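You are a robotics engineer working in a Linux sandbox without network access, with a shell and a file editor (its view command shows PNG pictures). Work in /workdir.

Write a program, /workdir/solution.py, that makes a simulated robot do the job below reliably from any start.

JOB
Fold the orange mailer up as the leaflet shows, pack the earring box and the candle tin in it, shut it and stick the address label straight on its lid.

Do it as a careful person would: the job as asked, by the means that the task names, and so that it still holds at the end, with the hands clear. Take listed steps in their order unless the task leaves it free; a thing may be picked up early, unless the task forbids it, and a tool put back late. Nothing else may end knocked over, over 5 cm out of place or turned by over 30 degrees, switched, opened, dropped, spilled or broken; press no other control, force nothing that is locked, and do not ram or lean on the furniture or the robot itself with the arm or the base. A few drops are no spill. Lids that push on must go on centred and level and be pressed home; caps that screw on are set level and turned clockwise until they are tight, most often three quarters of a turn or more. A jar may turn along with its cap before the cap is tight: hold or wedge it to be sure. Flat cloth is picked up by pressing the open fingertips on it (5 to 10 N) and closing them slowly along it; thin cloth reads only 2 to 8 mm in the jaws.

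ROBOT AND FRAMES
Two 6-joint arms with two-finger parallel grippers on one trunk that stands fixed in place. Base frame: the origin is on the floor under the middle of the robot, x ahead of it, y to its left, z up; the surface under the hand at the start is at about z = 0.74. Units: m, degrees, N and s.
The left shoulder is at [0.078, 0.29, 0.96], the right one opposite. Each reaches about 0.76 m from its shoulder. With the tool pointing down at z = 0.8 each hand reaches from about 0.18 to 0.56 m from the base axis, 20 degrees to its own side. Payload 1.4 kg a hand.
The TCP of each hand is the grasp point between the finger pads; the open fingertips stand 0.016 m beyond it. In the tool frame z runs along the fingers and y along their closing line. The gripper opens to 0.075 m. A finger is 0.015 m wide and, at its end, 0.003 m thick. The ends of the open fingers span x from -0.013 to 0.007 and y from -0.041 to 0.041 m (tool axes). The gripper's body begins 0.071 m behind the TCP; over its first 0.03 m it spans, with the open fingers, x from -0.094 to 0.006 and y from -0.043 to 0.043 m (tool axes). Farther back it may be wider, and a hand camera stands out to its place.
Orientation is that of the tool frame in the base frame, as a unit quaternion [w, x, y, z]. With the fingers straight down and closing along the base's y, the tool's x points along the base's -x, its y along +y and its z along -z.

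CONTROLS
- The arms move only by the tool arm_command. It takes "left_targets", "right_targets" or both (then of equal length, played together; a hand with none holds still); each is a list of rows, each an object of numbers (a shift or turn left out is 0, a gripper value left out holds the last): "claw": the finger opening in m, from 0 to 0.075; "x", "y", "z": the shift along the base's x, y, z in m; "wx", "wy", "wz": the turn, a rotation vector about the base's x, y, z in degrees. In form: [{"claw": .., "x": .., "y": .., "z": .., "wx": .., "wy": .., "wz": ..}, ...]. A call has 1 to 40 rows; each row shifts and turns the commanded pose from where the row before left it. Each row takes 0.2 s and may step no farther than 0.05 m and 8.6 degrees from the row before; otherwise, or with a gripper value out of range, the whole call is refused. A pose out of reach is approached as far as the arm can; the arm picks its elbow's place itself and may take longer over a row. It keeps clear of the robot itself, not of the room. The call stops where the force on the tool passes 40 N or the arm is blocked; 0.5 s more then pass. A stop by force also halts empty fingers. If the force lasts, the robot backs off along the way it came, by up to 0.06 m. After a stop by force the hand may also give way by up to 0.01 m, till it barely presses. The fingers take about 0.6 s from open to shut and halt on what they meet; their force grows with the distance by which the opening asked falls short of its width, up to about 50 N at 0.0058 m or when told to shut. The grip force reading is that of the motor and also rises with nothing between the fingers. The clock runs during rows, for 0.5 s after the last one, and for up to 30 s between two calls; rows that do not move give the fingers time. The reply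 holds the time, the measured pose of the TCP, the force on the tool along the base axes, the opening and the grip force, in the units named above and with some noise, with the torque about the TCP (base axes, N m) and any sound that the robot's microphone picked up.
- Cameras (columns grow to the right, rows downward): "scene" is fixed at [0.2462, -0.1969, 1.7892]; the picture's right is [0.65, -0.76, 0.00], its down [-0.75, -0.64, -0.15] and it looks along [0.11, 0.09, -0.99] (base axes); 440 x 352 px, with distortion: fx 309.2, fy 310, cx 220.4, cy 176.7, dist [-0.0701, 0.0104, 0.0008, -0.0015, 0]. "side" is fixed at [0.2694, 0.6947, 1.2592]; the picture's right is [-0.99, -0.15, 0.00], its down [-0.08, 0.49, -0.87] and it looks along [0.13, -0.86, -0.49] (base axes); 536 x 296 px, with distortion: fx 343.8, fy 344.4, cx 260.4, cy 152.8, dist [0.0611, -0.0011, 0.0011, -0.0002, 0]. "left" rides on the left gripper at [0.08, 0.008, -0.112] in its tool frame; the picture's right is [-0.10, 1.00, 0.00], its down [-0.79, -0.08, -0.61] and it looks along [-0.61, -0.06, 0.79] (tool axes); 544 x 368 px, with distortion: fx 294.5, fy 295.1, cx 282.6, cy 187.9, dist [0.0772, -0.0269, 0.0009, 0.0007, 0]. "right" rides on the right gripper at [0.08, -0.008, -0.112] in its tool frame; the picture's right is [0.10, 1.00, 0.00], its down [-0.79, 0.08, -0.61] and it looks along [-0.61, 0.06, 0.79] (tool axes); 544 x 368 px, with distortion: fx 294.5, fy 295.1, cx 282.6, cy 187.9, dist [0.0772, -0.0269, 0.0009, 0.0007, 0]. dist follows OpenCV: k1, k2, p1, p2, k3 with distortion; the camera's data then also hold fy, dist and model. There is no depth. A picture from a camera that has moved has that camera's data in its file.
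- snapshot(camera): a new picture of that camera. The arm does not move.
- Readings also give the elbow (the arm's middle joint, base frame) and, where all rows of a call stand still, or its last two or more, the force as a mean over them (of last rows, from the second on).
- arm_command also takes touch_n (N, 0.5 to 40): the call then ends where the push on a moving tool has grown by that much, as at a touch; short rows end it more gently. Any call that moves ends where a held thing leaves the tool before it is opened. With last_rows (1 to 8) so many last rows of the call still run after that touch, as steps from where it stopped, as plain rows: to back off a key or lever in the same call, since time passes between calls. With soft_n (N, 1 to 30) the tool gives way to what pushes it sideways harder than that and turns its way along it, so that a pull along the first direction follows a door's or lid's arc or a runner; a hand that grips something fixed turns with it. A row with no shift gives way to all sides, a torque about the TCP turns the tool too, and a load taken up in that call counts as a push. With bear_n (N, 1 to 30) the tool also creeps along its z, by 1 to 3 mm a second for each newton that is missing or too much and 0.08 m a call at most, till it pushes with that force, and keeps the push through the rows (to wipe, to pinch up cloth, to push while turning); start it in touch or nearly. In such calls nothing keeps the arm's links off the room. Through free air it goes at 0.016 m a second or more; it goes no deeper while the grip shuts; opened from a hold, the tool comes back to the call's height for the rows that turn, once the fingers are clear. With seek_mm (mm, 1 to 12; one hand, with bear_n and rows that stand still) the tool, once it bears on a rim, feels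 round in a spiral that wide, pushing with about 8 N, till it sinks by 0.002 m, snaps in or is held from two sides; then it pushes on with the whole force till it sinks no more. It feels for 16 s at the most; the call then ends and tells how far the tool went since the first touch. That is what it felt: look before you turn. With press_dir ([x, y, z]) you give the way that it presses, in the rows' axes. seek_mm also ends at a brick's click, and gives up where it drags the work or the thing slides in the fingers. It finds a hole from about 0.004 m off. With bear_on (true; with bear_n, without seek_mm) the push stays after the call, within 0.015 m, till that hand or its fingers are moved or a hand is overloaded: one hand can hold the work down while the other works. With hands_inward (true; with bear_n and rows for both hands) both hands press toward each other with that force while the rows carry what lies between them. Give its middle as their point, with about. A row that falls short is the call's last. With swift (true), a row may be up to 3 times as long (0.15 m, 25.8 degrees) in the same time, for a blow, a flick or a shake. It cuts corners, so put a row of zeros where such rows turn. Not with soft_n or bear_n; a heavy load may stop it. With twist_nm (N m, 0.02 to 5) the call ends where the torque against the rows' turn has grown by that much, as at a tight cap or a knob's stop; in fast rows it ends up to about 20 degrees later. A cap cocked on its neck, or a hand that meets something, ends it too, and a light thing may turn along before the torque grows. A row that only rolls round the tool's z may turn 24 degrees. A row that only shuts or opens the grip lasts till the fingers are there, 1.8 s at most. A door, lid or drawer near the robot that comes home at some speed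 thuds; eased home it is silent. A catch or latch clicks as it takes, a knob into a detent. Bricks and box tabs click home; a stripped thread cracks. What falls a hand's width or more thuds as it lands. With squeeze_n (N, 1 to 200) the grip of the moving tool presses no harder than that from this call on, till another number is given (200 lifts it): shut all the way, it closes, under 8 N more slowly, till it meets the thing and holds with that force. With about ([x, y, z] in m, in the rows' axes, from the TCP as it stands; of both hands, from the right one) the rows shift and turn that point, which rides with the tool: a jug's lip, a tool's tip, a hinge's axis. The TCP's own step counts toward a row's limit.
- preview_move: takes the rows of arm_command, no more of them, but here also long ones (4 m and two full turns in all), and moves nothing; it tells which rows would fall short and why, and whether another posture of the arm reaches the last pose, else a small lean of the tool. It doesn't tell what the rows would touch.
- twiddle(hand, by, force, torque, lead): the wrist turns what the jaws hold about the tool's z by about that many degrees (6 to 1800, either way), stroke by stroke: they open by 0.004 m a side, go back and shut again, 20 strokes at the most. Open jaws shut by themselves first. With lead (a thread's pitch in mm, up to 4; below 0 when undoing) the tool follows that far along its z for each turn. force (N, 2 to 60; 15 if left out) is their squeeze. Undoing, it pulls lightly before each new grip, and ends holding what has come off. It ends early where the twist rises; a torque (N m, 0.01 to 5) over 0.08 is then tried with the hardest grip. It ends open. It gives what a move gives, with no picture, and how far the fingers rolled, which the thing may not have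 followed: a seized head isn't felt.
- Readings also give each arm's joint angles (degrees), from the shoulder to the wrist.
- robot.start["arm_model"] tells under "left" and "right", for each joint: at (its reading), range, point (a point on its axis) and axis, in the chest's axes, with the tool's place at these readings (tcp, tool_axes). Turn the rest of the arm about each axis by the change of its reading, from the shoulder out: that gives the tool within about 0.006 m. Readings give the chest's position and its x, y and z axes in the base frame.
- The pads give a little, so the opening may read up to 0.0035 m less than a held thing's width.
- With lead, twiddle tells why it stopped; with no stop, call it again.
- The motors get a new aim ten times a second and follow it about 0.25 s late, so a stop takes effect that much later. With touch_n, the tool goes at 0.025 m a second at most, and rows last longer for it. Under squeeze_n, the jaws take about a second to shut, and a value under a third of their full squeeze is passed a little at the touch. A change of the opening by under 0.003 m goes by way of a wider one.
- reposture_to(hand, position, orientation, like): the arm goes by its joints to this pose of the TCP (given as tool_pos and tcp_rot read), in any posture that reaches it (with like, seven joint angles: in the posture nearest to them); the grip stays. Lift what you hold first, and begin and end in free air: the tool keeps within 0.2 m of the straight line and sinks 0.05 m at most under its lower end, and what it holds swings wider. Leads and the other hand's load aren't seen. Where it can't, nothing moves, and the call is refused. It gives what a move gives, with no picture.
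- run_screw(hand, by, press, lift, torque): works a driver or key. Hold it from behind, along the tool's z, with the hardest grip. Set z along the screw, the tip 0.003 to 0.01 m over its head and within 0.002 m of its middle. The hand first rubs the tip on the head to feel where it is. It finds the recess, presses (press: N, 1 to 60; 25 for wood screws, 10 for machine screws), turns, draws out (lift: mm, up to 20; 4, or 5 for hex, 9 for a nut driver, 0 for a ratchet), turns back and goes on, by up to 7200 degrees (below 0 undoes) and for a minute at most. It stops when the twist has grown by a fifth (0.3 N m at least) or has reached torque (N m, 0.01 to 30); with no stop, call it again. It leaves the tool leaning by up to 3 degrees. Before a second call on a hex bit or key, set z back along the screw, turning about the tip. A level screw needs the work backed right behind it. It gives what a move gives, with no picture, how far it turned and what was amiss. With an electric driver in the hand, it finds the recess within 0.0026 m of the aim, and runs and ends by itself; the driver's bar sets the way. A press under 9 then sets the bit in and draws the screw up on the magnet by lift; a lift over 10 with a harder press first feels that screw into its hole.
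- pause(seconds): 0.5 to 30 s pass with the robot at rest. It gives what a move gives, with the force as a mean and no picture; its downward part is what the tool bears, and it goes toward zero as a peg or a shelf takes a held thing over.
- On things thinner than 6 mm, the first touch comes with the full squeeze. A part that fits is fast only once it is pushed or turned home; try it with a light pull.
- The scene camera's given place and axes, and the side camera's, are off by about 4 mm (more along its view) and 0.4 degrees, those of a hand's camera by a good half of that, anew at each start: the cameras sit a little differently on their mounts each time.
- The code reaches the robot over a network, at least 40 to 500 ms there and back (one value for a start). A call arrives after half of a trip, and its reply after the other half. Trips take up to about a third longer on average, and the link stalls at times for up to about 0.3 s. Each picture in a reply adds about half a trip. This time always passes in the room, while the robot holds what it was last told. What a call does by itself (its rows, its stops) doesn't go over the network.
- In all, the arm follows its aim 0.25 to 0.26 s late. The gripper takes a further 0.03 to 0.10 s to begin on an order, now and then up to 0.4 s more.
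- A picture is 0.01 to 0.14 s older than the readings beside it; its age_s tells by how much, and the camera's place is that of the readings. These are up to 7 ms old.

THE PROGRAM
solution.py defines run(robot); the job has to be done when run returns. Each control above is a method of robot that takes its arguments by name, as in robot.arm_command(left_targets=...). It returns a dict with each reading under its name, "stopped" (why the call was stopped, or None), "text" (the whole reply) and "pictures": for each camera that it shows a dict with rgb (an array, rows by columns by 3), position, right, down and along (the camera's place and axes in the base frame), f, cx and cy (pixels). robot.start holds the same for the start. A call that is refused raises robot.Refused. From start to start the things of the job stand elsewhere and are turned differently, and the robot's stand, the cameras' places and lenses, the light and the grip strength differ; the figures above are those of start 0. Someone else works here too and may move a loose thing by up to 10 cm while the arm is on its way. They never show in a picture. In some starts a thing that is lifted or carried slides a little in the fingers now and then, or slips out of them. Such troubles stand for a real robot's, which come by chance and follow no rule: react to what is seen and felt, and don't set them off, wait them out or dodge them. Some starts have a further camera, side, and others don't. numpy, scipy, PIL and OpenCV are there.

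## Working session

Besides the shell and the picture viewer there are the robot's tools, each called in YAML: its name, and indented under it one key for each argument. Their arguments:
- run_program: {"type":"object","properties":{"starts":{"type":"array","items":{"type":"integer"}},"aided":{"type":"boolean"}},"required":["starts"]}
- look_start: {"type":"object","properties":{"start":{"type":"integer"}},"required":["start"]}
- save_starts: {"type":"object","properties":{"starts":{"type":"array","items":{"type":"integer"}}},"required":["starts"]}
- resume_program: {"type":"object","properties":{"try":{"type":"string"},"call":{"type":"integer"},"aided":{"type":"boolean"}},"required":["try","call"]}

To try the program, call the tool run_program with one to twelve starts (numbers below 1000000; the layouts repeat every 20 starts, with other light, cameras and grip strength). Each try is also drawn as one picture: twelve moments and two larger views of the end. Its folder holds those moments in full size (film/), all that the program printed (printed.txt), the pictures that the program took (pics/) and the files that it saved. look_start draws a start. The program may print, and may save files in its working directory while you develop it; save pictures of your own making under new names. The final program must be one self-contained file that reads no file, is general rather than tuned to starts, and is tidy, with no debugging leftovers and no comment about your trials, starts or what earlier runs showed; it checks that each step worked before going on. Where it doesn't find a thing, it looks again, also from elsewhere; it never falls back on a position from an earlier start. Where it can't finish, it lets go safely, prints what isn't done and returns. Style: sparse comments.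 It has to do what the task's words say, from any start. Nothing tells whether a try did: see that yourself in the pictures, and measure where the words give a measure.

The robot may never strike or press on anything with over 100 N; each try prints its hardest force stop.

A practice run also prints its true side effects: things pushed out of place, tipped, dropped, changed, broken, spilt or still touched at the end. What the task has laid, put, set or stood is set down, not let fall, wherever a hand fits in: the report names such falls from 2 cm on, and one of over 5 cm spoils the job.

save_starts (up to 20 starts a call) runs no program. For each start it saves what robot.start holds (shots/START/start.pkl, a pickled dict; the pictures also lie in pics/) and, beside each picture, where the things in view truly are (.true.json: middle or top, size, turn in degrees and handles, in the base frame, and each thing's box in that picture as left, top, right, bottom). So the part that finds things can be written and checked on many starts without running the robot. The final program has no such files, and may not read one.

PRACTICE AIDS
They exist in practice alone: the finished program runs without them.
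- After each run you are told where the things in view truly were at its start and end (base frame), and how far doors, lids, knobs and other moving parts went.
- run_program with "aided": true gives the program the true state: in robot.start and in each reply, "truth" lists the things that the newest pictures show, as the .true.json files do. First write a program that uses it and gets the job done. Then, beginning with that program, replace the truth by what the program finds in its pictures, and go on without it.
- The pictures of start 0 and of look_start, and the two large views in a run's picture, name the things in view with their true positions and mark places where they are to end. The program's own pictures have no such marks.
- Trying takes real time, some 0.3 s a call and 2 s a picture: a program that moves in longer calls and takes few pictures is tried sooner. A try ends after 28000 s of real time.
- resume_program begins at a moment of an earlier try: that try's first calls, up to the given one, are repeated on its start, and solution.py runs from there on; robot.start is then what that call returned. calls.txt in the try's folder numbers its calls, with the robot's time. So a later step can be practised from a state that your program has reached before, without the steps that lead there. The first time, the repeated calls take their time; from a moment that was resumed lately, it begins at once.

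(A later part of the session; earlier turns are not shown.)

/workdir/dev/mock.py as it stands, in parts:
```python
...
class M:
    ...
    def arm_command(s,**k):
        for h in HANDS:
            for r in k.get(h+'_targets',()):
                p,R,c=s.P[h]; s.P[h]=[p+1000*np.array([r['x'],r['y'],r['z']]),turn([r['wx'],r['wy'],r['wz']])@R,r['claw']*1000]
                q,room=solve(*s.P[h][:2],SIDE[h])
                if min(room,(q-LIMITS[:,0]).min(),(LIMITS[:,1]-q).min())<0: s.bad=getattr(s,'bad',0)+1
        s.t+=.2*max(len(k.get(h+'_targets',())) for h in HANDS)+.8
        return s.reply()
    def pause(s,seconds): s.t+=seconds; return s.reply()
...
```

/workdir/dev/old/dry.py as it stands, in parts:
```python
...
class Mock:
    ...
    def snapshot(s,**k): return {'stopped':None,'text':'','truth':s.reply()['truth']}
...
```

resume_program:
  try: "098_start1052"
  call: 112
  aided: true

```text
start 1052: the program ran to its end; ended at 290 s after 56 calls; force stops 0; side effects: none; picture: runs/099_start1052/film.png
truly, at the start (base frame, m): orange mailer middle [0.407, -0.006, 0.741], turned -42.0 degrees; earring box middle [0.275, 0.22, 0.748], turned 23.0 degrees; orange mailer inside top [0.41, -0.003, 0.743], turned -42.0 degrees; candle tin middle [0.358, 0.33, 0.748], turned 79.0 degrees; address label middle [0.485, -0.417, 0.815], turned -69.0 degrees; orange mailer front wall middle [0.353, -0.066, 0.741], turned to 0.0 degrees (shut 90.0, open 0.0); orange mailer left inner wall middle [0.276, 0.112, 0.741], turned to -0.0 degrees (shut 90.0, open 0.0); orange mailer left wall top middle [0.299, 0.091, 0.741], turned to -0.0 degrees (shut 90.0, open 0.0); orange mailer right front ear middle [0.43, -0.133, 0.741],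 turned to -0.0 degrees (shut 90.0, open 0.0); orange mailer left back ear middle [0.384, 0.121, 0.741], turned to 0.0 degrees (shut 90.0, open 0.0); orange mailer left front ear middle [0.278, 0.003, 0.741], turned to -0.0 degrees (shut 90.0, open 0.0); orange mailer left outer wall middle [0.323, 0.069, 0.741], turned to -0.0 degrees (shut 90.0, open 0.0); orange mailer left lid wing middle [0.445, 0.175, 0.741], turned to 0.0 degrees (shut 90.0, open 0.0); orange mailer right outer wall middle [0.491, -0.081, 0.741], turned to -0.0 degrees (shut 90.0, open 0.0); orange mailer back wall middle [0.461, 0.054, 0.741], turned to -0.0 degrees (shut 90.0, open 0.0); orange mailer right wall top middle [0.515, -0.103, 0.741], turned to -0.0 degrees (shut 90.0, open 0.0)
truly, at the end (base frame, m): orange mailer middle [0.413, 0.01, 0.741], turned -83.0 degrees; earring box middle [0.506, 0.269, 0.748], turned 131.0 degrees; orange mailer inside top [0.417, 0.01, 0.743], turned -83.0 degrees; candle tin middle [0.358, 0.33, 0.748], turned 79.0 degrees; address label middle [0.485, -0.417, 0.815], turned -69.0 degrees; orange mailer right front ear middle [0.377, -0.074, 0.777], turned to 93.5 degrees (shut 90.0, open 0.0); orange mailer left front ear middle [0.337, 0.104, 0.765], turned to 0.0 degrees (shut 90.0, open 0.0); orange mailer left lid wing middle [0.492, 0.112, 0.843], turned to 0.4 degrees (shut 90.0, open 0.0); orange mailer front wall middle [0.348, 0.002, 0.766], turned to 60.0 degrees (shut 90.0, open 0.0); orange mailer right back ear middle [0.464, -0.067, 0.776], turned to 85.4 degrees (shut 90.0, open 0.0); orange mailer left outer wall middle [0.4, 0.121, 0.742], turned to 0.1 degrees (shut 90.0, open 0.0); orange mailer right lid wing middle [0.513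, -0.072, 0.843], turned to 0.1 degrees (shut 90.0, open 0.0); orange mailer lid middle [0.503, 0.02, 0.842], turned to 3.8 degrees (shut 90.0, open 0.0); orange mailer left back ear middle [0.463, 0.119, 0.767], turned to 0.0 degrees (shut 90.0, open 0.0); orange mailer right outer wall middle [0.426, -0.102, 0.742], turned to 0.2 degrees (shut 90.0, open 0.0); orange mailer left wall top middle [0.397, 0.154, 0.742], turned to 0.0 degrees (shut 90.0, open 0.0)
truly, parts that move: orange mailer front wall turns from 90 (shut) to 0 (open) degrees: 0 at the start, 0 to 105 on the way, 60 at the end; orange mailer left inner wall turns from 90 (shut) to 0 (open) degrees: -0 at the start, -0 to -0 on the way, 0 at the end; orange mailer left wall top turns from 90 (shut) to 0 (open) degrees: -0 at the start, -0 to -0 on the way, 0 at the end; orange mailer right front ear turns from 90 (shut) to 0 (open) degrees: -0 at the start, -0 to 162.4 on the way, 93.5 at the end; orange mailer left back ear turns from 90 (shut) to 0 (open) degrees: 0 at the start, -0.6 to 0.2 on the way, 0 at the end; orange mailer left front ear turns from 90 (shut) to 0 (open) degrees: -0 at the start, -0 to -0 on the way, 0 at the end; orange mailer left outer wall turns from 90 (shut) to 0 (open) degrees: -0 at the start, -0.3 to 0.5 on the way, 0.1 at the end; orange mailer left lid wing turns from 90 (shut) to 0 (open) degrees: 0 at the start, 0 to 0.4 on the way, 0.4 at the end
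reached the end
```

```bash
cd /workdir; sed -n 108,150p runs/096_start1052/calls.txt | tr '\n' ';'; echo; ls runs/096_start1052/pics | sed -n 40,80p | tr '\n' ' '; cat dev/probe.py
```

```text
108 140.5 s snapshot;109 140.7 s snapshot;110 144.8 s arm_command;111 144.9 s snapshot;112 146.0 s arm_command;113 146.1 s snapshot;114 148.0 s arm_command;115 151.6 s arm_command;116 153.7 s arm_command;117 155.8 s arm_command;118 156.8 s pause;119 156.9 s snapshot;120 157.0 s snapshot;121 157.2 s snapshot;122 159.1 s arm_command;123 159.2 s snapshot;124 160.3 s arm_command;125 161.7 s arm_command;126 163.1 s arm_command;127 163.2 s snapshot;128 165.7 s arm_command;129 168.0 s arm_command;130 172.4 s arm_command;131 174.8 s arm_command;132 177.0 s arm_command;133 180.8 s arm_command;134 183.5 s arm_command;135 185.3 s arm_command;136 186.9 s arm_command;137 188.0 s pause;138 188.1 s snapshot;139 188.2 s snapshot;140 188.3 s snapshot;141 191.0 s arm_command;142 191.1 s snapshot;143 192.5 s arm_command;144 192.6 s snapshot;145 194.5 s arm_command;146 197.9 s arm_command;147 228.4 s pause;148 230.8 s arm_command;149 232.4 s arm_command;150 234.4 s arm_command;
051_right.png 052_scene.json 052_scene.png 054_scene.json 054_scene.png 058_left.json 058_left.png 059_right.json 059_right.png 060_scene.json 060_scene.png 064_left.json 064_left.png 077_scene.json 077_scene.png 080_left.json 080_left.png 084_left.json 084_left.png 088_left.json 088_left.png 090_scene.json 090_scene.png 093_left.json 093_left.png 097_left.json 097_left.png 100_left.json 100_left.png 103_scene.json 103_scene.png 106_left.json 106_left.png 110_left.json 110_left.png 113_left.json 113_left.png 115_scene.json 115_scene.png 118_left.json 118_left.png import numpy as np
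def run(robot):
    T={}
    for c in ('scene','left','right'):
        r=robot.snapshot(camera=c)
        T.update({t['name']:t for t in r.get('truth',[])})
    for n,t in T.items():
        if 'mailer' in n and any(k in n for k in('lid','flap','back wall','front wall','inner')) or n=='orange mailer': print(n,t['centre'],t.get('now'),t.get('yaw'),t.get('tilt'),t.get('size'))
    for k in r if False else robot.start:
        if k.startswith(('left_','right_')): print(k,robot.start[k])
```

```bash
cd /workdir; awk '{d=$2-p; p=$2; printf "%s%s%.1f ", $1, substr($4,1,1), d} END{print ""}' runs/096_start1052/calls.txt | fold -w 220; ls runs/096_start1052/pics | grep png | tr '\n' ' ' | sed 's/.png//g' | fold -w 220
```

```text
1a1.6 2s0.1 3s0.4 4a4.5 5p1.1 6s0.0 7a1.5 8p1.1 9s0.1 10a1.9 11p1.1 12s0.1 13a2.0 14p1.1 15s0.1 16a3.5 17p1.1 18s0.1 19a2.5 20p1.0 21s0.1 22s0.2 23a3.1 24a4.3 25p1.0 26s0.1 27a2.4 28p1.1 29s0.0 30a2.3 31p1.1 32s0.1 33a2.
3 34p1.1 35s0.1 36a3.7 37p1.1 38s0.0 39a2.6 40p1.0 41s0.1 42a2.7 43p1.1 44s0.1 45s0.2 46a2.4 47s0.1 48a4.3 49p1.1 50s0.1 51s0.1 52s0.2 53a8.2 54p1.1 55s0.1 56a1.4 57a1.4 58a2.8 59a1.0 60a3.8 61a0.8 62a1.8 63a1.4 64a2.1 6
5s0.1 66a2.8 67p1.0 68s0.1 69a1.8 70p1.1 71s0.1 72a3.0 73p1.1 74s0.1 75a1.4 76s0.1 77a2.6 78p1.1 79s0.1 80a1.7 81p1.1 82s0.1 83a3.0 84p1.1 85s0.1 86a1.4 87s0.1 88a2.6 89p1.1 90s0.1 91a1.9 92p1.1 93s0.1 94a3.0 95p1.1 96s0
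.1 97a1.4 98s0.1 99a2.8 100p1.1 101s0.1 102a1.7 103p1.1 104s0.1 105a3.6 106p1.1 107s0.1 108s0.1 109s0.2 110a4.1 111s0.1 112a1.1 113s0.1 114a1.9 115a3.6 116a2.1 117a2.1 118p1.0 119s0.1 120s0.1 121s0.2 122a1.9 123s0.1 124a
1.1 125a1.4 126a1.4 127s0.1 128a2.5 129a2.3 130a4.4 131a2.4 132a2.2 133a3.8 134a2.7 135a1.8 136a1.6 137p1.1 138s0.1 139s0.1 140s0.1 141a2.7 142s0.1 143a1.4 144s0.1 145a1.9 146a3.4 147p30.5 148a2.4 149a1.6 150a2.0 151p1.0
 152s0.1 153s0.1 154s0.2 155a3.0 156a2.6 157s0.1 158a1.8 159a1.6 160a5.0 161p5.5 162a2.0 163a1.4 164a1.4 165a3.5 166p1.1 167s0.0 168s0.2 169s0.1 170a6.2 171a3.3 172s0.0 173a1.8 174a1.6 175a2.4 176a3.2 177p1.1 178s0.1 179
s0.1 180a3.3 181a2.6 182s0.0 183a1.8 184a1.6 185a2.4 186a3.2 187p1.1 188s0.1 189s0.1 190a3.3 191a2.6 192s0.1 193a1.8 194a1.6 195a2.6 196a3.1 197p1.1 198s0.1 199s0.1 200a3.3 201a2.6 202s0.1 203a1.7 204a1.6 205a2.4 206a3.2
 207p1.1 208s0.1 209s0.1 210a3.3 211a2.6 212s0.1 213a1.8 214a1.6 215a2.4 216a3.3 217p1.1 218s0.1 219s0.1 220a3.3 221a2.7 222s0.1 223a1.8 224a1.6 225a2.4 226a3.3 227p1.1 228s0.0 229s0.2 230a3.3 231a2.5 232s0.2 233a1.8 234
a1.6 235a2.4 236a3.1 237p1.1 238s0.1 239s0.1 240a3.2 241a2.6 242s0.1 243a1.8 244a1.6 245a2.6 246a3.2 247p1.1 248s0.1 249s0.1 250a3.3 251a2.6 252s0.1 253a1.8 254a1.6 255a2.6 256a3.1 257p1.1 258s0.1 259s0.1 260a3.1 261a2.6
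 262s0.1 263a1.8 264a1.6 265a2.4 266a3.1 267p1.1 268s0.2 269s0.1 270a3.1 271a2.6 272s0.1 273a1.8 274a1.6 275a2.4 276a3.1 277p1.1 278s0.1 279s0.1 280a3.0 281a0.8 
000_left 000_right 000_scene 000_side 002_scene 003_scene 007_left 010_left 014_left 017_left 021_left 024_left 025_scene 030_right 033_right 037_right 040_right 044_right 047_right 051_right 052_scene 054_scene 058_left
 059_right 060_scene 064_left 077_scene 080_left 084_left 088_left 090_scene 093_left 097_left 100_left 103_scene 106_left 110_left 113_left 115_scene 118_left 122_left 125_scene 126_left 127_right 129_scene 131_scene 13
8_scene 139_left 140_right 142_scene 146_scene 159_scene 160_left 161_right 163_scene 165_scene 174_scene 175_left 176_right 179_scene 190_scene 191_left 192_right 195_scene 201_scene 202_left 205_scene 211_scene 212_lef
t 215_scene 221_scene 222_left 225_scene 231_scene 232_left 235_scene 241_scene 242_left 245_scene 251_scene 252_left 255_scene 261_scene 262_left 265_scene 271_scene 272_left 275_scene 281_scene 282_left 285_scene 291_s
cene 292_left 295_scene 301_scene 302_left 
```

```bash
cd /workdir; cat > solution.py <<'E'
def run(robot):
    def show(r):
        print(r.get('stopped'), r['left_tool_pos'], r['left_tcp_rot'], r['left_wrist_force'], r['left_opening'])
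        print('   ', [l[:200] for l in r['text'].split('\n') if not l.startswith(('t:','left_','right_','chest','truth')) and l.strip()])
    show(robot.start)
    show(robot.arm_command(left_targets=[{'z':0.02}]*3))
    show(robot.arm_command(left_targets=[{'z':0.02}]*3))
E
```

```text
(no output)
```

resume_program:
  try: "096_start1052"
  call: 57
  aided: true

```text
start 1052: the program ran to its end; ended at 80 s after 2 calls; force stops 0; side effects: none; picture: runs/100_start1052/film.png
truly, at the start (base frame, m): orange mailer middle [0.407, -0.006, 0.741], turned -42.0 degrees; earring box middle [0.275, 0.22, 0.748], turned 23.0 degrees; orange mailer inside top [0.41, -0.003, 0.743], turned -42.0 degrees; candle tin middle [0.358, 0.33, 0.748], turned 79.0 degrees; address label middle [0.485, -0.417, 0.815], turned -69.0 degrees; orange mailer front wall middle [0.353, -0.066, 0.741], turned to 0.0 degrees (shut 90.0, open 0.0); orange mailer left inner wall middle [0.276, 0.112, 0.741], turned to -0.0 degrees (shut 90.0, open 0.0); orange mailer left wall top middle [0.299, 0.091, 0.741], turned to -0.0 degrees (shut 90.0, open 0.0); orange mailer right front ear middle [0.43, -0.133, 0.741], turned to -0.0 degrees (shut 90.0, open 0.0); orange mailer left back ear middle [0.384, 0.121, 0.741], turned to 0.0 degrees (shut 90.0, open 0.0); orange mailer left front ear middle [0.278, 0.003, 0.741], turned to -0.0 degrees (shut 90.0, open 0.0); orange mailer left outer wall middle [0.323, 0.069, 0.741], turned to -0.0 degrees (shut 90.0, open 0.0); orange mailer left lid wing middle [0.445, 0.175, 0.741], turned to 0.0 degrees (shut 90.0, open 0.0); orange mailer right outer wall middle [0.491, -0.081, 0.741], turned to -0.0 degrees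 (shut 90.0, open 0.0); orange mailer back wall middle [0.461, 0.054, 0.741], turned to -0.0 degrees (shut 90.0, open 0.0); orange mailer right wall top middle [0.515, -0.103, 0.741], turned to -0.0 degrees (shut 90.0, open 0.0)
truly, at the end (base frame, m): orange mailer middle [0.407, -0.006, 0.741], turned -42.0 degrees; earring box middle [0.275, 0.22, 0.748], turned 23.0 degrees; orange mailer inside top [0.41, -0.003, 0.743], turned -42.0 degrees; candle tin middle [0.358, 0.33, 0.748], turned 79.0 degrees; address label middle [0.485, -0.417, 0.815], turned -69.0 degrees; orange mailer left inner wall middle [0.276, 0.112, 0.741], turned to -0.0 degrees (shut 90.0, open 0.0); orange mailer left wall top middle [0.299, 0.091, 0.741], turned to -0.0 degrees (shut 90.0, open 0.0); orange mailer left back ear middle [0.384, 0.121, 0.741], turned to 0.0 degrees (shut 90.0, open 0.0); orange mailer left outer wall middle [0.323, 0.069, 0.741], turned to -0.0 degrees (shut 90.0, open 0.0); orange mailer left lid wing middle [0.445, 0.175, 0.741], turned to 0.0 degrees (shut 90.0, open 0.0); orange mailer left front ear middle [0.278, 0.003, 0.741], turned to -0.0 degrees (shut 90.0, open 0.0); chimney middle [0.359, 0.455, 0.76], turned -90.0 degrees; label feeder middle [0.527, -0.401, 0.777], turned -69.0 degrees; orange mailer back wall middle [0.461, 0.054, 0.741], turned to -0.0 degrees (shut 90.0, open 0.0); orange mailer lid middle [0.514, 0.112, 0.741], turned to -0.0 degrees (shut 90.0, open 0.0); roof bat middle [0.417, 0.475, 0.775], turned -90.0 degrees
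truly, parts that move: orange mailer front wall turns from 90 (shut) to 0 (open) degrees: 0 at the start, 0 to 0 on the way, 0 at the end; orange mailer left inner wall turns from 90 (shut) to 0 (open) degrees: -0 at the start, -0 to -0 on the way, -0 at the end; orange mailer left wall top turns from 90 (shut) to 0 (open) degrees: -0 at the start, -0 to -0 on the way, -0 at the end; orange mailer right front ear turns from 90 (shut) to 0 (open) degrees: -0 at the start, -0 to -0 on the way, -0 at the end; orange mailer left back ear turns from 90 (shut) to 0 (open) degrees: 0 at the start, 0 to 0 on the way, 0 at the end; orange mailer left front ear turns from 90 (shut) to 0 (open) degrees: -0 at the start, -0 to -0 on the way, -0 at the end; orange mailer left outer wall turns from 90 (shut) to 0 (open) degrees: -0 at the start, -0 to -0 on the way, -0 at the end; orange mailer left lid wing turns from 90 (shut) to 0 (open) degrees: 0 at the start, 0 to 0 on the way, 0 at the end
None [0.2707, 0.2172, 0.7628] [0.183, 0.546, 0.812, -0.096] [0.0, 0.0, 0.2] 0.0752
    ["left joints allow a turn about the tool's z of: [40.0, -30.0]"]
None [0.265, 0.2184, 0.8179] [0.176, 0.543, 0.815, -0.098] [-0.8, 0.7, -0.9] 0.0752
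    ["left joints allow a turn about the tool's z of: [50.0, -180.0]"]
None [0.2661, 0.2182, 0.8755] [0.177, 0.543, 0.815, -0.099] [-1.8, 0.9, -1.5] 0.0752
    ["left joints allow a turn about the tool's z of: [70.0, -180.0]"]
```

resume_program:
  try: "096_start1052"
  call: 58

```text
start 1052: the program ran to its end; ended at 82 s after 2 calls; force stops 0; side effects: order earrings is still touched; picture: runs/101_start1052/film.png
truly, at the start (base frame, m): orange mailer middle [0.407, -0.006, 0.741], turned -42.0 degrees; earring box middle [0.275, 0.22, 0.748], turned 23.0 degrees; orange mailer inside top [0.41, -0.003, 0.743], turned -42.0 degrees; candle tin middle [0.358, 0.33, 0.748], turned 79.0 degrees; address label middle [0.485, -0.417, 0.815], turned -69.0 degrees; orange mailer front wall middle [0.353, -0.066, 0.741], turned to 0.0 degrees (shut 90.0, open 0.0); orange mailer left inner wall middle [0.276, 0.112, 0.741], turned to -0.0 degrees (shut 90.0, open 0.0); orange mailer left wall top middle [0.299, 0.091, 0.741], turned to -0.0 degrees (shut 90.0, open 0.0); orange mailer right front ear middle [0.43, -0.133, 0.741], turned to -0.0 degrees (shut 90.0, open 0.0); orange mailer left back ear middle [0.384, 0.121, 0.741], turned to 0.0 degrees (shut 90.0, open 0.0); orange mailer left front ear middle [0.278, 0.003, 0.741], turned to -0.0 degrees (shut 90.0, open 0.0); orange mailer left outer wall middle [0.323, 0.069, 0.741], turned to -0.0 degrees (shut 90.0, open 0.0); orange mailer left lid wing middle [0.445, 0.175, 0.741], turned to 0.0 degrees (shut 90.0, open 0.0); orange mailer right outer wall middle [0.491, -0.081, 0.741], turned to -0.0 degrees (shut 90.0, open 0.0); orange mailer back wall middle [0.461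, 0.054, 0.741], turned to -0.0 degrees (shut 90.0, open 0.0); orange mailer right wall top middle [0.515, -0.103, 0.741], turned to -0.0 degrees (shut 90.0, open 0.0)
truly, at the end (base frame, m): orange mailer middle [0.407, -0.006, 0.741], turned -42.0 degrees; earring box middle [0.268, 0.22, 0.86], turned 23.0 degrees; orange mailer inside top [0.41, -0.003, 0.743], turned -42.0 degrees; candle tin middle [0.358, 0.33, 0.748], turned 79.0 degrees; address label middle [0.485, -0.417, 0.815], turned -69.0 degrees; orange mailer left inner wall middle [0.276, 0.112, 0.741], turned to -0.0 degrees (shut 90.0, open 0.0); orange mailer left wall top middle [0.299, 0.091, 0.741], turned to -0.0 degrees (shut 90.0, open 0.0); orange mailer left back ear middle [0.384, 0.121, 0.741], turned to 0.0 degrees (shut 90.0, open 0.0); orange mailer left outer wall middle [0.323, 0.069, 0.741], turned to -0.0 degrees (shut 90.0, open 0.0); orange mailer left lid wing middle [0.445, 0.175, 0.741], turned to 0.0 degrees (shut 90.0, open 0.0); orange mailer left front ear middle [0.278, 0.003, 0.741], turned to -0.0 degrees (shut 90.0, open 0.0); chimney middle [0.359, 0.455, 0.76], turned -90.0 degrees; label feeder middle [0.527, -0.401, 0.777], turned -69.0 degrees; orange mailer back wall middle [0.461, 0.054, 0.741], turned to -0.0 degrees (shut 90.0, open 0.0); orange mailer lid middle [0.514, 0.112, 0.741], turned to -0.0 degrees (shut 90.0, open 0.0); roof bat middle [0.417, 0.475, 0.775], turned -90.0 degrees
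truly, parts that move: orange mailer front wall turns from 90 (shut) to 0 (open) degrees: 0 at the start, 0 to 0 on the way, 0 at the end; orange mailer left inner wall turns from 90 (shut) to 0 (open) degrees: -0 at the start, -0 to -0 on the way, -0 at the end; orange mailer left wall top turns from 90 (shut) to 0 (open) degrees: -0 at the start, -0 to -0 on the way, -0 at the end; orange mailer right front ear turns from 90 (shut) to 0 (open) degrees: -0 at the start, -0 to -0 on the way, -0 at the end; orange mailer left back ear turns from 90 (shut) to 0 (open) degrees: 0 at the start, 0 to 0 on the way, 0 at the end; orange mailer left front ear turns from 90 (shut) to 0 (open) degrees: -0 at the start, -0 to -0 on the way, -0 at the end; orange mailer left outer wall turns from 90 (shut) to 0 (open) degrees: -0 at the start, -0 to -0 on the way, -0 at the end; orange mailer left lid wing turns from 90 (shut) to 0 (open) degrees: 0 at the start, 0 to 0 on the way, 0 at the end
None [0.2707, 0.2174, 0.7619] [0.185, 0.544, 0.813, -0.095] [-0.6, -0.7, 0.8] 0.0548
    ["left joints allow a turn about the tool's z of: [50.0, -30.0]"]
None [0.2646, 0.2187, 0.8155] [0.175, 0.544, 0.815, -0.097] [0.7, 0.4, -1.4] 0.0548
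    ["left joints allow a turn about the tool's z of: [60.0, -180.0]"]
None [0.2668, 0.2184, 0.8749] [0.176, 0.544, 0.815, -0.098] [-0.4, -0.1, -1.4] 0.0548
    ["left joints allow a turn about the tool's z of: [70.0, -180.0]"]
```

resume_program:
  try: "096_start1052"
  call: 59

```text
start 1052: the program ran to its end; ended at 83 s after 2 calls; force stops 0; side effects: order earrings is still touched; picture: runs/102_start1052/film.png
truly, at the start (base frame, m): orange mailer middle [0.407, -0.006, 0.741], turned -42.0 degrees; earring box middle [0.275, 0.22, 0.748], turned 23.0 degrees; orange mailer inside top [0.41, -0.003, 0.743], turned -42.0 degrees; candle tin middle [0.358, 0.33, 0.748], turned 79.0 degrees; address label middle [0.485, -0.417, 0.815], turned -69.0 degrees; orange mailer front wall middle [0.353, -0.066, 0.741], turned to 0.0 degrees (shut 90.0, open 0.0); orange mailer left inner wall middle [0.276, 0.112, 0.741], turned to -0.0 degrees (shut 90.0, open 0.0); orange mailer left wall top middle [0.299, 0.091, 0.741], turned to -0.0 degrees (shut 90.0, open 0.0); orange mailer right front ear middle [0.43, -0.133, 0.741], turned to -0.0 degrees (shut 90.0, open 0.0); orange mailer left back ear middle [0.384, 0.121, 0.741], turned to 0.0 degrees (shut 90.0, open 0.0); orange mailer left front ear middle [0.278, 0.003, 0.741], turned to -0.0 degrees (shut 90.0, open 0.0); orange mailer left outer wall middle [0.323, 0.069, 0.741], turned to -0.0 degrees (shut 90.0, open 0.0); orange mailer left lid wing middle [0.445, 0.175, 0.741], turned to 0.0 degrees (shut 90.0, open 0.0); orange mailer right outer wall middle [0.491, -0.081, 0.741], turned to -0.0 degrees (shut 90.0, open 0.0); orange mailer back wall middle [0.461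, 0.054, 0.741], turned to -0.0 degrees (shut 90.0, open 0.0); orange mailer right wall top middle [0.515, -0.103, 0.741], turned to -0.0 degrees (shut 90.0, open 0.0)
truly, at the end (base frame, m): orange mailer middle [0.407, -0.006, 0.741], turned -42.0 degrees; earring box middle [0.277, 0.217, 0.906], turned 23.0 degrees; orange mailer inside top [0.41, -0.003, 0.743], turned -42.0 degrees; candle tin middle [0.358, 0.33, 0.748], turned 79.0 degrees; address label middle [0.485, -0.417, 0.815], turned -69.0 degrees; orange mailer left inner wall middle [0.276, 0.112, 0.741], turned to -0.0 degrees (shut 90.0, open 0.0); orange mailer left wall top middle [0.299, 0.091, 0.741], turned to -0.0 degrees (shut 90.0, open 0.0); orange mailer left back ear middle [0.384, 0.121, 0.741], turned to 0.0 degrees (shut 90.0, open 0.0); orange mailer left outer wall middle [0.323, 0.069, 0.741], turned to -0.0 degrees (shut 90.0, open 0.0); orange mailer left lid wing middle [0.445, 0.175, 0.741], turned to 0.0 degrees (shut 90.0, open 0.0); label feeder middle [0.527, -0.401, 0.777], turned -69.0 degrees; orange mailer left front ear middle [0.278, 0.003, 0.741], turned to -0.0 degrees (shut 90.0, open 0.0); chimney middle [0.359, 0.455, 0.76], turned -90.0 degrees; orange mailer back wall middle [0.461, 0.054, 0.741], turned to -0.0 degrees (shut 90.0, open 0.0); orange mailer right front ear middle [0.43, -0.133, 0.741], turned to -0.0 degrees (shut 90.0, open 0.0); orange mailer lid middle [0.514, 0.112, 0.741], turned to -0.0 degrees (shut 90.0, open 0.0)
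truly, parts that move: orange mailer front wall turns from 90 (shut) to 0 (open) degrees: 0 at the start, 0 to 0 on the way, 0 at the end; orange mailer left inner wall turns from 90 (shut) to 0 (open) degrees: -0 at the start, -0 to -0 on the way, -0 at the end; orange mailer left wall top turns from 90 (shut) to 0 (open) degrees: -0 at the start, -0 to -0 on the way, -0 at the end; orange mailer right front ear turns from 90 (shut) to 0 (open) degrees: -0 at the start, -0 to -0 on the way, -0 at the end; orange mailer left back ear turns from 90 (shut) to 0 (open) degrees: 0 at the start, 0 to 0 on the way, 0 at the end; orange mailer left front ear turns from 90 (shut) to 0 (open) degrees: -0 at the start, -0 to -0 on the way, -0 at the end; orange mailer left outer wall turns from 90 (shut) to 0 (open) degrees: -0 at the start, -0 to -0 on the way, -0 at the end; orange mailer left lid wing turns from 90 (shut) to 0 (open) degrees: 0 at the start, 0 to 0 on the way, 0 at the end
None [0.2731, 0.2172, 0.8026] [0.189, 0.543, 0.813, -0.093] [-0.1, -0.9, -2.6] 0.055
    ["left joints allow a turn about the tool's z of: [60.0, -180.0]"]
None [0.2757, 0.2159, 0.8622] [0.19, 0.544, 0.812, -0.092] [1.2, -0.1, -1.2] 0.055
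    ["left joints allow a turn about the tool's z of: [70.0, -180.0]"]
None [0.2749, 0.2162, 0.9213] [0.19, 0.545, 0.812, -0.093] [-0.1, 0.6, -2.2] 0.055
    ["left joints allow a turn about the tool's z of: [70.0, -180.0]"]
```

```bash
cd /workdir; cat > solution.py <<'E'
def run(robot):
    def show(r):
        print(r.get('stopped'), r['left_tool_pos'], r['left_tcp_rot'], r['left_wrist_force'], r['left_opening'], r['left_joint angles'])
        print('   ', [l[:260] for l in r['text'].split('\n') if not l.startswith(('t:','left_','right_','chest','truth')) and l.strip()])
    show(robot.start)
    show(robot.arm_command(left_targets=[{'z':0.02}]*3))
    show(robot.arm_command(left_targets=[{'z':0.02}]*3))
E
```

```text
(no output)
```

resume_program:
  try: "096_start1052"
  call: 60

```text
start 1052: the program ran to its end; ended at 87 s after 2 calls; force stops 0; side effects: order earrings is still touched; picture: runs/103_start1052/film.png
truly, at the start (base frame, m): orange mailer middle [0.407, -0.006, 0.741], turned -42.0 degrees; earring box middle [0.275, 0.22, 0.748], turned 23.0 degrees; orange mailer inside top [0.41, -0.003, 0.743], turned -42.0 degrees; candle tin middle [0.358, 0.33, 0.748], turned 79.0 degrees; address label middle [0.485, -0.417, 0.815], turned -69.0 degrees; orange mailer front wall middle [0.353, -0.066, 0.741], turned to 0.0 degrees (shut 90.0, open 0.0); orange mailer left inner wall middle [0.276, 0.112, 0.741], turned to -0.0 degrees (shut 90.0, open 0.0); orange mailer left wall top middle [0.299, 0.091, 0.741], turned to -0.0 degrees (shut 90.0, open 0.0); orange mailer right front ear middle [0.43, -0.133, 0.741], turned to -0.0 degrees (shut 90.0, open 0.0); orange mailer left back ear middle [0.384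, 0.121, 0.741], turned to 0.0 degrees (shut 90.0, open 0.0); orange mailer left front ear middle [0.278, 0.003, 0.741], turned to -0.0 degrees (shut 90.0, open 0.0); orange mailer left outer wall middle [0.323, 0.069, 0.741], turned to -0.0 degrees (shut 90.0, open 0.0); orange mailer left lid wing middle [0.445, 0.175, 0.741], turned to 0.0 degrees (shut 90.0, open 0.0); orange mailer right outer wall middle [0.491, -0.081, 0.741], turned to -0.0 degrees (shut 90.0, open 0.0); orange mailer back wall middle [0.461, 0.054, 0.741], turned to -0.0 degrees (shut 90.0, open 0.0); orange mailer right wall top middle [0.515, -0.103, 0.741], turned to -0.0 degrees (shut 90.0, open 0.0)
truly, at the end (base frame, m): orange mailer middle [0.407, -0.006, 0.741], turned -42.0 degrees; earring box middle [0.557, 0.338, 0.762], turned 138.0 degrees; orange mailer inside top [0.41, -0.003, 0.743], turned -42.0 degrees; candle tin middle [0.358, 0.33, 0.748], turned 79.0 degrees; address label middle [0.485, -0.417, 0.815], turned -69.0 degrees; grooved corner post middle [0.475, 0.449, 0.782], turned -90.0 degrees; orange mailer tuck flap middle [0.564, 0.168, 0.741], turned to -0.0 degrees (shut 90.0, open 0.0); grooved corner post middle [0.475, 0.493, 0.782], turned -90.0 degrees; orange mailer left lid wing middle [0.445, 0.175, 0.741], turned to 0.0 degrees (shut 90.0, open 0.0); roof bat middle [0.417, 0.475, 0.775], turned -90.0 degrees; grooved corner post middle [0.475, 0.537, 0.782], turned -90.0 degrees; orange mailer lid middle [0.514, 0.112, 0.741], turned to -0.0 degrees (shut 90.0, open 0.0); post holder middle [0.417, 0.515, 0.747], turned -90.0 degrees; chimney middle [0.359, 0.455, 0.76], turned -90.0 degrees; grooved corner post middle [0.475, 0.581, 0.782], turned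 -90.0 degrees; chimney middle [0.359, 0.505, 0.76], turned -90.0 degrees
truly, parts that move: orange mailer front wall turns from 90 (shut) to 0 (open) degrees: 0 at the start, 0 to 0 on the way, 0 at the end; orange mailer left inner wall turns from 90 (shut) to 0 (open) degrees: -0 at the start, -0 to -0 on the way, -0 at the end; orange mailer left wall top turns from 90 (shut) to 0 (open) degrees: -0 at the start, -0 to -0 on the way, -0 at the end; orange mailer right front ear turns from 90 (shut) to 0 (open) degrees: -0 at the start, -0 to -0 on the way, -0 at the end; orange mailer left back ear turns from 90 (shut) to 0 (open) degrees: 0 at the start, 0 to 0 on the way, 0 at the end; orange mailer left front ear turns from 90 (shut) to 0 (open) degrees: -0 at the start, -0 to -0 on the way, -0 at the end; orange mailer left outer wall turns from 90 (shut) to 0 (open) degrees: -0 at the start, -0 to -0 on the way, -0 at the end; orange mailer left lid wing turns from 90 (shut) to 0 (open) degrees: 0 at the start, 0 to 0 on the way, 0 at the end
None [0.6364, 0.3374, 0.808] [0.216, -0.41, 0.884, 0.066] [-2.8, -1.0, -1.1] 0.055 [-2.0, 70.6, 0.0, 33.6, 55.2, 106.4, 44.8]
    ["left joints allow a turn about the tool's z of: [10.0, -70.0]"]
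None [0.6355, 0.3374, 0.8523] [0.219, -0.411, 0.883, 0.065] [-3.7, -0.4, 0.5] 0.055 [-2.0, 71.8, 0.0, 21.2, 66.0, 106.4, 44.8]
    ["left hand out of reach, approached as far as the arm can: row 3 (row 3: the arm can't take that pose from this posture; short by 0.019 m and 0.0 degrees)", "left joints allow a turn about the tool's z of: [0.0, -70.0]"]
None [0.6069, 0.3367, 0.8214] [0.158, -0.406, 0.896, 0.09] [-20.2, -0.7, -4.8] 0.055 [-2.0, 72.2, 0.0, 26.2, 68.3, 106.4, 44.8]
    ["left hand out of reach, approached as far as the arm can: row 1 (row 1: the arm can't take that pose from this posture; short by 0.01 m and 0.0 degrees)", "left joints allow a turn about the tool's z of: [0.0, -70.0]"]
```

resume_program:
  try: "096_start1052"
  call: 61

```text
start 1052: the program ran to its end; ended at 88 s after 2 calls; force stops 0; side effects: order earrings is still touched; picture: runs/104_start1052/film.png
truly, at the start (base frame, m): orange mailer middle [0.407, -0.006, 0.741], turned -42.0 degrees; earring box middle [0.275, 0.22, 0.748], turned 23.0 degrees; orange mailer inside top [0.41, -0.003, 0.743], turned -42.0 degrees; candle tin middle [0.358, 0.33, 0.748], turned 79.0 degrees; address label middle [0.485, -0.417, 0.815], turned -69.0 degrees; orange mailer front wall middle [0.353, -0.066, 0.741], turned to 0.0 degrees (shut 90.0, open 0.0); orange mailer left inner wall middle [0.276, 0.112, 0.741], turned to -0.0 degrees (shut 90.0, open 0.0); orange mailer left wall top middle [0.299, 0.091, 0.741], turned to -0.0 degrees (shut 90.0, open 0.0); orange mailer right front ear middle [0.43, -0.133, 0.741], turned to -0.0 degrees (shut 90.0, open 0.0); orange mailer left back ear middle [0.384, 0.121, 0.741], turned to 0.0 degrees (shut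 90.0, open 0.0); orange mailer left front ear middle [0.278, 0.003, 0.741], turned to -0.0 degrees (shut 90.0, open 0.0); orange mailer left outer wall middle [0.323, 0.069, 0.741], turned to -0.0 degrees (shut 90.0, open 0.0); orange mailer left lid wing middle [0.445, 0.175, 0.741], turned to 0.0 degrees (shut 90.0, open 0.0); orange mailer right outer wall middle [0.491, -0.081, 0.741], turned to -0.0 degrees (shut 90.0, open 0.0); orange mailer back wall middle [0.461, 0.054, 0.741], turned to -0.0 degrees (shut 90.0, open 0.0); orange mailer right wall top middle [0.515, -0.103, 0.741], turned to -0.0 degrees (shut 90.0, open 0.0)
truly, at the end (base frame, m): orange mailer middle [0.407, -0.006, 0.741], turned -42.0 degrees; earring box middle [0.564, 0.339, 0.76], turned 138.0 degrees; orange mailer inside top [0.41, -0.003, 0.743], turned -42.0 degrees; candle tin middle [0.358, 0.33, 0.748], turned 79.0 degrees; address label middle [0.485, -0.417, 0.815], turned -69.0 degrees; grooved corner post middle [0.475, 0.449, 0.782], turned -90.0 degrees; orange mailer tuck flap middle [0.564, 0.168, 0.741], turned to -0.0 degrees (shut 90.0, open 0.0); grooved corner post middle [0.475, 0.493, 0.782], turned -90.0 degrees; orange mailer left lid wing middle [0.445, 0.175, 0.741], turned to 0.0 degrees (shut 90.0, open 0.0); roof bat middle [0.417, 0.475, 0.775], turned -90.0 degrees; grooved corner post middle [0.475, 0.537, 0.782], turned -90.0 degrees; orange mailer lid middle [0.514, 0.112, 0.741], turned to -0.0 degrees (shut 90.0, open 0.0); post holder middle [0.417, 0.515, 0.747], turned -90.0 degrees; chimney middle [0.359, 0.455, 0.76], turned -90.0 degrees; grooved corner post middle [0.475, 0.581, 0.782], turned -90.0 degrees; chimney middle [0.359, 0.505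, 0.76], turned -90.0 degrees
truly, parts that move: orange mailer front wall turns from 90 (shut) to 0 (open) degrees: 0 at the start, 0 to 0 on the way, 0 at the end; orange mailer left inner wall turns from 90 (shut) to 0 (open) degrees: -0 at the start, -0 to -0 on the way, -0 at the end; orange mailer left wall top turns from 90 (shut) to 0 (open) degrees: -0 at the start, -0 to -0 on the way, -0 at the end; orange mailer right front ear turns from 90 (shut) to 0 (open) degrees: -0 at the start, -0 to -0 on the way, -0 at the end; orange mailer left back ear turns from 90 (shut) to 0 (open) degrees: 0 at the start, 0 to 0 on the way, 0 at the end; orange mailer left front ear turns from 90 (shut) to 0 (open) degrees: -0 at the start, -0 to -0 on the way, -0 at the end; orange mailer left outer wall turns from 90 (shut) to 0 (open) degrees: -0 at the start, -0 to -0 on the way, -0 at the end; orange mailer left lid wing turns from 90 (shut) to 0 (open) degrees: 0 at the start, 0 to 0 on the way, 0 at the end
None [0.621, 0.3372, 0.7659] [0.182, -0.407, 0.891, 0.081] [-1.5, -0.9, -1.1] 0.0551 [-2.0, 73.5, 0.0, 36.5, 53.6, 106.4, 44.8]
    ["left joints allow a turn about the tool's z of: [20.0, -70.0]"]
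None [0.6319, 0.3374, 0.8446] [0.21, -0.41, 0.885, 0.069] [-4.3, -0.4, 0.0] 0.0548 [-2.0, 72.2, 0.0, 21.9, 66.1, 106.5, 44.8]
    ["left joints allow a turn about the tool's z of: [0.0, -70.0]"]
None [0.6127, 0.3372, 0.8188] [0.168, -0.407, 0.893, 0.087] [-26.1, -1.3, -4.2] 0.0549 [-2.1, 72.5, 0.0, 26.4, 66.6, 106.5, 44.8]
    ["left hand out of reach, approached as far as the arm can: row 1 (row 1: the arm can't take that pose from this posture; short by 0.018 m and 0.0 degrees)", "left joints allow a turn about the tool's z of: [0.0, -70.0]"]
```

```bash
cd /workdir; cat > solution.py <<'E'
def run(robot):
    def show(r):
        print(r['t'], r.get('stopped'), r['left_tool_pos'], r['left_wrist_force'], r['left_joint angles'], [l[:160] for l in r['text'].split('\n') if not l.startswith(('t:','left','right_','chest','truth','stop')) and l.strip()])
    show(robot.start)
    for k in range(10): show(robot.snapshot(camera='scene')) if k<4 else show(robot.pause(seconds=0.5))
    show(robot.arm_command(left_targets=[{'z':-0.018}]))
    for k in range(6): show(robot.snapshot(camera='scene')) if k<3 else show(robot.pause(seconds=0.5))
E
```

```text
(no output)
```

resume_program:
  try: "096_start1052"
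  call: 60

```text
start 1052: the program crashed; ended at 85 s after 1 calls; force stops 0; side effects: order earrings is still touched; picture: runs/105_start1052/film.png
truly, at the start (base frame, m): orange mailer middle [0.407, -0.006, 0.741], turned -42.0 degrees; earring box middle [0.275, 0.22, 0.748], turned 23.0 degrees; orange mailer inside top [0.41, -0.003, 0.743], turned -42.0 degrees; candle tin middle [0.358, 0.33, 0.748], turned 79.0 degrees; address label middle [0.485, -0.417, 0.815], turned -69.0 degrees; orange mailer front wall middle [0.353, -0.066, 0.741], turned to 0.0 degrees (shut 90.0, open 0.0); orange mailer left inner wall middle [0.276, 0.112, 0.741], turned to -0.0 degrees (shut 90.0, open 0.0); orange mailer left wall top middle [0.299, 0.091, 0.741], turned to -0.0 degrees (shut 90.0, open 0.0); orange mailer right front ear middle [0.43, -0.133, 0.741], turned to -0.0 degrees (shut 90.0, open 0.0); orange mailer left back ear middle [0.384, 0.121, 0.741], turned to 0.0 degrees (shut 90.0, open 0.0); orange mailer left front ear middle [0.278, 0.003, 0.741], turned to -0.0 degrees (shut 90.0, open 0.0); orange mailer left outer wall middle [0.323, 0.069, 0.741], turned to -0.0 degrees (shut 90.0, open 0.0); orange mailer left lid wing middle [0.445, 0.175, 0.741], turned to 0.0 degrees (shut 90.0, open 0.0); orange mailer right outer wall middle [0.491, -0.081, 0.741], turned to -0.0 degrees (shut 90.0, open 0.0); orange mailer back wall middle [0.461, 0.054, 0.741], turned to -0.0 degrees (shut 90.0, open 0.0); orange mailer right wall top middle [0.515, -0.103, 0.741], turned to -0.0 degrees (shut 90.0, open 0.0)
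truly, at the end (base frame, m): orange mailer middle [0.407, -0.006, 0.741], turned -42.0 degrees; earring box middle [0.611, 0.339, 0.765], turned 139.0 degrees; orange mailer inside top [0.41, -0.003, 0.743], turned -42.0 degrees; candle tin middle [0.358, 0.33, 0.748], turned 79.0 degrees; address label middle [0.485, -0.417, 0.815], turned -69.0 degrees; orange mailer tuck flap middle [0.564, 0.168, 0.741], turned to -0.0 degrees (shut 90.0, open 0.0); grooved corner post middle [0.475, 0.449, 0.782], turned -90.0 degrees; grooved corner post middle [0.475, 0.493, 0.782], turned -90.0 degrees; orange mailer left lid wing middle [0.445, 0.175, 0.741], turned to 0.0 degrees (shut 90.0, open 0.0); roof bat middle [0.417, 0.475, 0.775], turned -90.0 degrees; grooved corner post middle [0.475, 0.537, 0.782], turned -90.0 degrees; orange mailer lid middle [0.514, 0.112, 0.741], turned to -0.0 degrees (shut 90.0, open 0.0); post holder middle [0.417, 0.515, 0.747], turned -90.0 degrees; label feeder middle [0.527, -0.401, 0.777], turned -69.0 degrees; chimney middle [0.359, 0.455, 0.76], turned -90.0 degrees; grooved corner post middle [0.475, 0.581, 0.782], turned -90.0 degrees
truly, parts that move: orange mailer front wall turns from 90 (shut) to 0 (open) degrees: 0 at the start, 0 to 0 on the way, 0 at the end; orange mailer left inner wall turns from 90 (shut) to 0 (open) degrees: -0 at the start, -0 to -0 on the way, -0 at the end; orange mailer left wall top turns from 90 (shut) to 0 (open) degrees: -0 at the start, -0 to -0 on the way, -0 at the end; orange mailer right front ear turns from 90 (shut) to 0 (open) degrees: -0 at the start, -0 to -0 on the way, -0 at the end; orange mailer left back ear turns from 90 (shut) to 0 (open) degrees: 0 at the start, 0 to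 0 on the way, 0 at the end; orange mailer left front ear turns from 90 (shut) to 0 (open) degrees: -0 at the start, -0 to -0 on the way, -0 at the end; orange mailer left outer wall turns from 90 (shut) to 0 (open) degrees: -0 at the start, -0 to -0 on the way, -0 at the end; orange mailer left lid wing turns from 90 (shut) to 0 (open) degrees: 0 at the start, 0 to 0 on the way, 0 at the end
84.9 None [0.6364, 0.3374, 0.808] [-2.8, -1.0, -1.1] [-2.0, 70.6, 0.0, 33.6, 55.2, 106.4, 44.8] []
Traceback (most recent call last):
  File "solution.py", line 5, in run
    for k in range(10): show(robot.snapshot(camera='scene')) if k<4 else show(robot.pause(seconds=0.5))
                        ~~~~^^^^^^^^^^^^^^^^^^^^^^^^^^^^^^^^
  File "solution.py", line 3, in show
    print(r['t'], r.get('stopped'), r['left_tool_pos'], r['left_wrist_force'], r['left_joint angles'], [l[:160] for l in r['text'].split('\n') if not l.startswith(('t:','left','right_','chest','truth','stop')) and l.strip()])
          ~^^^^^
KeyError: 't'
```

```bash
cd /workdir; cat > solution.py <<'E'
def run(robot):
    def show(r):
        print(r['t'], r.get('stopped'), r['left_tool_pos'], r['left_wrist_force'], r['left_wrist_torque'], r['left_joint angles'], [l[:160] for l in r['text'].split('\n') if not l.startswith(('t:','left','right_','chest','truth','stop')) and l.strip()])
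    show(robot.start)
    for k in range(8): show(robot.pause(seconds=0.5))
    show(robot.arm_command(left_targets=[{'x':-0.02}]*3))
    for k in range(3): show(robot.pause(seconds=0.5))
    show(robot.arm_command(left_targets=[{'x':-0.02,'z':0.01}]*3))
    for k in range(2): show(robot.pause(seconds=0.5))
E
```

```text
(no output)
```

resume_program:
  try: "096_start1052"
  call: 60

```text
start 1052: the program ran to its end; ended at 101 s after 15 calls; force stops 0; side effects: order earrings is still touched; picture: runs/106_start1052/film.png
truly, at the start (base frame, m): orange mailer middle [0.407, -0.006, 0.741], turned -42.0 degrees; earring box middle [0.275, 0.22, 0.748], turned 23.0 degrees; orange mailer inside top [0.41, -0.003, 0.743], turned -42.0 degrees; candle tin middle [0.358, 0.33, 0.748], turned 79.0 degrees; address label middle [0.485, -0.417, 0.815], turned -69.0 degrees; orange mailer front wall middle [0.353, -0.066, 0.741], turned to 0.0 degrees (shut 90.0, open 0.0); orange mailer left inner wall middle [0.276, 0.112, 0.741], turned to -0.0 degrees (shut 90.0, open 0.0); orange mailer left wall top middle [0.299, 0.091, 0.741], turned to -0.0 degrees (shut 90.0, open 0.0); orange mailer right front ear middle [0.43, -0.133, 0.741], turned to -0.0 degrees (shut 90.0, open 0.0); orange mailer left back ear middle [0.384, 0.121, 0.741], turned to 0.0 degrees (shut 90.0, open 0.0); orange mailer left front ear middle [0.278, 0.003, 0.741], turned to -0.0 degrees (shut 90.0, open 0.0); orange mailer left outer wall middle [0.323, 0.069, 0.741], turned to -0.0 degrees (shut 90.0, open 0.0); orange mailer left lid wing middle [0.445, 0.175, 0.741], turned to 0.0 degrees (shut 90.0, open 0.0); orange mailer right outer wall middle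 [0.491, -0.081, 0.741], turned to -0.0 degrees (shut 90.0, open 0.0); orange mailer back wall middle [0.461, 0.054, 0.741], turned to -0.0 degrees (shut 90.0, open 0.0); orange mailer right wall top middle [0.515, -0.103, 0.741], turned to -0.0 degrees (shut 90.0, open 0.0)
truly, at the end (base frame, m): orange mailer middle [0.407, -0.006, 0.741], turned -42.0 degrees; earring box middle [0.511, 0.342, 0.8], turned 140.0 degrees; orange mailer inside top [0.41, -0.003, 0.743], turned -42.0 degrees; candle tin middle [0.358, 0.33, 0.748], turned 79.0 degrees; address label middle [0.485, -0.417, 0.815], turned -69.0 degrees; grooved corner post middle [0.475, 0.449, 0.782], turned -90.0 degrees; grooved corner post middle [0.475, 0.493, 0.782], turned -90.0 degrees; roof bat middle [0.417, 0.475, 0.775], turned -90.0 degrees; orange mailer left lid wing middle [0.445, 0.175, 0.741], turned to 0.0 degrees (shut 90.0, open 0.0); orange mailer tuck flap middle [0.564, 0.168, 0.741], turned to -0.0 degrees (shut 90.0, open 0.0); chimney middle [0.359, 0.455, 0.76], turned -90.0 degrees; grooved corner post middle [0.475, 0.537, 0.782], turned -90.0 degrees; post holder middle [0.417, 0.515, 0.747], turned -90.0 degrees; chimney middle [0.359, 0.505, 0.76], turned -90.0 degrees; orange mailer lid middle [0.514, 0.112, 0.741], turned to -0.0 degrees (shut 90.0, open 0.0); dead tree middle [0.417, 0.56, 0.778], turned -90.0 degrees
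truly, parts that move: orange mailer front wall turns from 90 (shut) to 0 (open) degrees: 0 at the start, 0 to 0 on the way, 0 at the end; orange mailer left inner wall turns from 90 (shut) to 0 (open) degrees: -0 at the start, -0 to -0 on the way, -0 at the end; orange mailer left wall top turns from 90 (shut) to 0 (open) degrees: -0 at the start, -0 to -0 on the way, -0 at the end; orange mailer right front ear turns from 90 (shut) to 0 (open) degrees: -0 at the start, -0 to -0 on the way, -0 at the end; orange mailer left back ear turns from 90 (shut) to 0 (open) degrees: 0 at the start, 0 to 0 on the way, 0 at the end; orange mailer left front ear turns from 90 (shut) to 0 (open) degrees: -0 at the start, -0 to -0 on the way, -0 at the end; orange mailer left outer wall turns from 90 (shut) to 0 (open) degrees: -0 at the start, -0 to -0 on the way, -0 at the end; orange mailer left lid wing turns from 90 (shut) to 0 (open) degrees: 0 at the start, 0 to 0 on the way, 0 at the end
84.9 None [0.6368, 0.3371, 0.808] [-7.1, -0.8, -0.5] [0.02, -0.03, -0.07] [-2.0, 70.8, 0.0, 33.3, 55.3, 106.4, 44.9] []
86.0 None [0.6305, 0.3371, 0.7979] [-5.4, -0.3, 0.0] [-0.03, -0.02, 0.0] [-2.0, 71.9, 0.0, 32.9, 56.5, 106.4, 44.9] []
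87.0 None [0.6323, 0.3372, 0.8002] [-6.0, -0.7, -0.3] [-0.03, -0.04, -0.01] [-2.0, 71.9, 0.0, 32.4, 56.5, 106.4, 44.9] []
88.1 None [0.6323, 0.3373, 0.8003] [-4.9, 0.5, -1.1] [-0.01, -0.06, -0.01] [-2.0, 71.9, 0.0, 32.4, 56.5, 106.4, 44.9] []
89.2 None [0.6324, 0.3373, 0.8003] [-5.5, -0.5, 0.0] [-0.01, -0.03, -0.01] [-2.0, 71.9, 0.0, 32.4, 56.5, 106.4, 44.9] []
90.3 None [0.6324, 0.3374, 0.8004] [-5.4, 0.3, 0.5] [0.01, -0.03, -0.03] [-2.0, 71.9, 0.0, 32.4, 56.5, 106.4, 44.9] []
91.3 None [0.6325, 0.3375, 0.8004] [-5.2, -1.0, 0.6] [0.0, -0.02, -0.01] [-2.0, 72.0, 0.0, 32.3, 56.5, 106.4, 44.9] []
92.6 None [0.6326, 0.3375, 0.8005] [-5.3, 0.1, 0.0] [0.0, 0.0, -0.04] [-2.0, 72.0, 0.0, 32.3, 56.5, 106.4, 45.0] []
93.7 None [0.6326, 0.3376, 0.8005] [-6.2, 0.4, 0.7] [-0.01, -0.09, -0.03] [-2.0, 72.0, 0.0, 32.3, 56.5, 106.4, 45.0] []
94.9 None [0.5675, 0.3375, 0.7866] [5.4, -0.8, -1.3] [0.0, 0.05, 0.02] [-2.3, 53.4, 0.0, 71.2, 38.4, 106.4, 44.9] []
95.9 None [0.5708, 0.3381, 0.7892] [4.3, -0.4, -1.0] [-0.04, 0.02, 0.0] [-2.3, 53.2, 0.0, 71.2, 37.9, 106.4, 44.9] []
97.0 None [0.5676, 0.338, 0.7868] [4.6, -0.7, -1.0] [0.01, 0.05, -0.02] [-2.3, 53.2, 0.0, 71.7, 37.9, 106.4, 44.9] []
98.1 None [0.5675, 0.3381, 0.7868] [4.7, -0.6, -0.7] [0.03, 0.01, 0.01] [-2.4, 53.2, 0.0, 71.7, 37.9, 106.4, 44.9] []
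99.3 None [0.5103, 0.3392, 0.8212] [3.1, -0.3, -1.0] [-0.04, 0.03, 0.0] [-2.8, 37.2, 0.0, 92.1, 32.8, 106.4, 44.8] []
100.4 None [0.5102, 0.3393, 0.8211] [2.3, -0.4, 0.0] [-0.05, 0.06, 0.0] [-2.8, 37.2, 0.0, 92.1, 32.8, 106.4, 44.8] []
101.4 None [0.5101, 0.3394, 0.8211] [2.4, -0.2, -0.8] [-0.02, 0.02, -0.01] [-2.8, 37.2, 0.0, 92.1, 32.8, 106.4, 44.8] []
```

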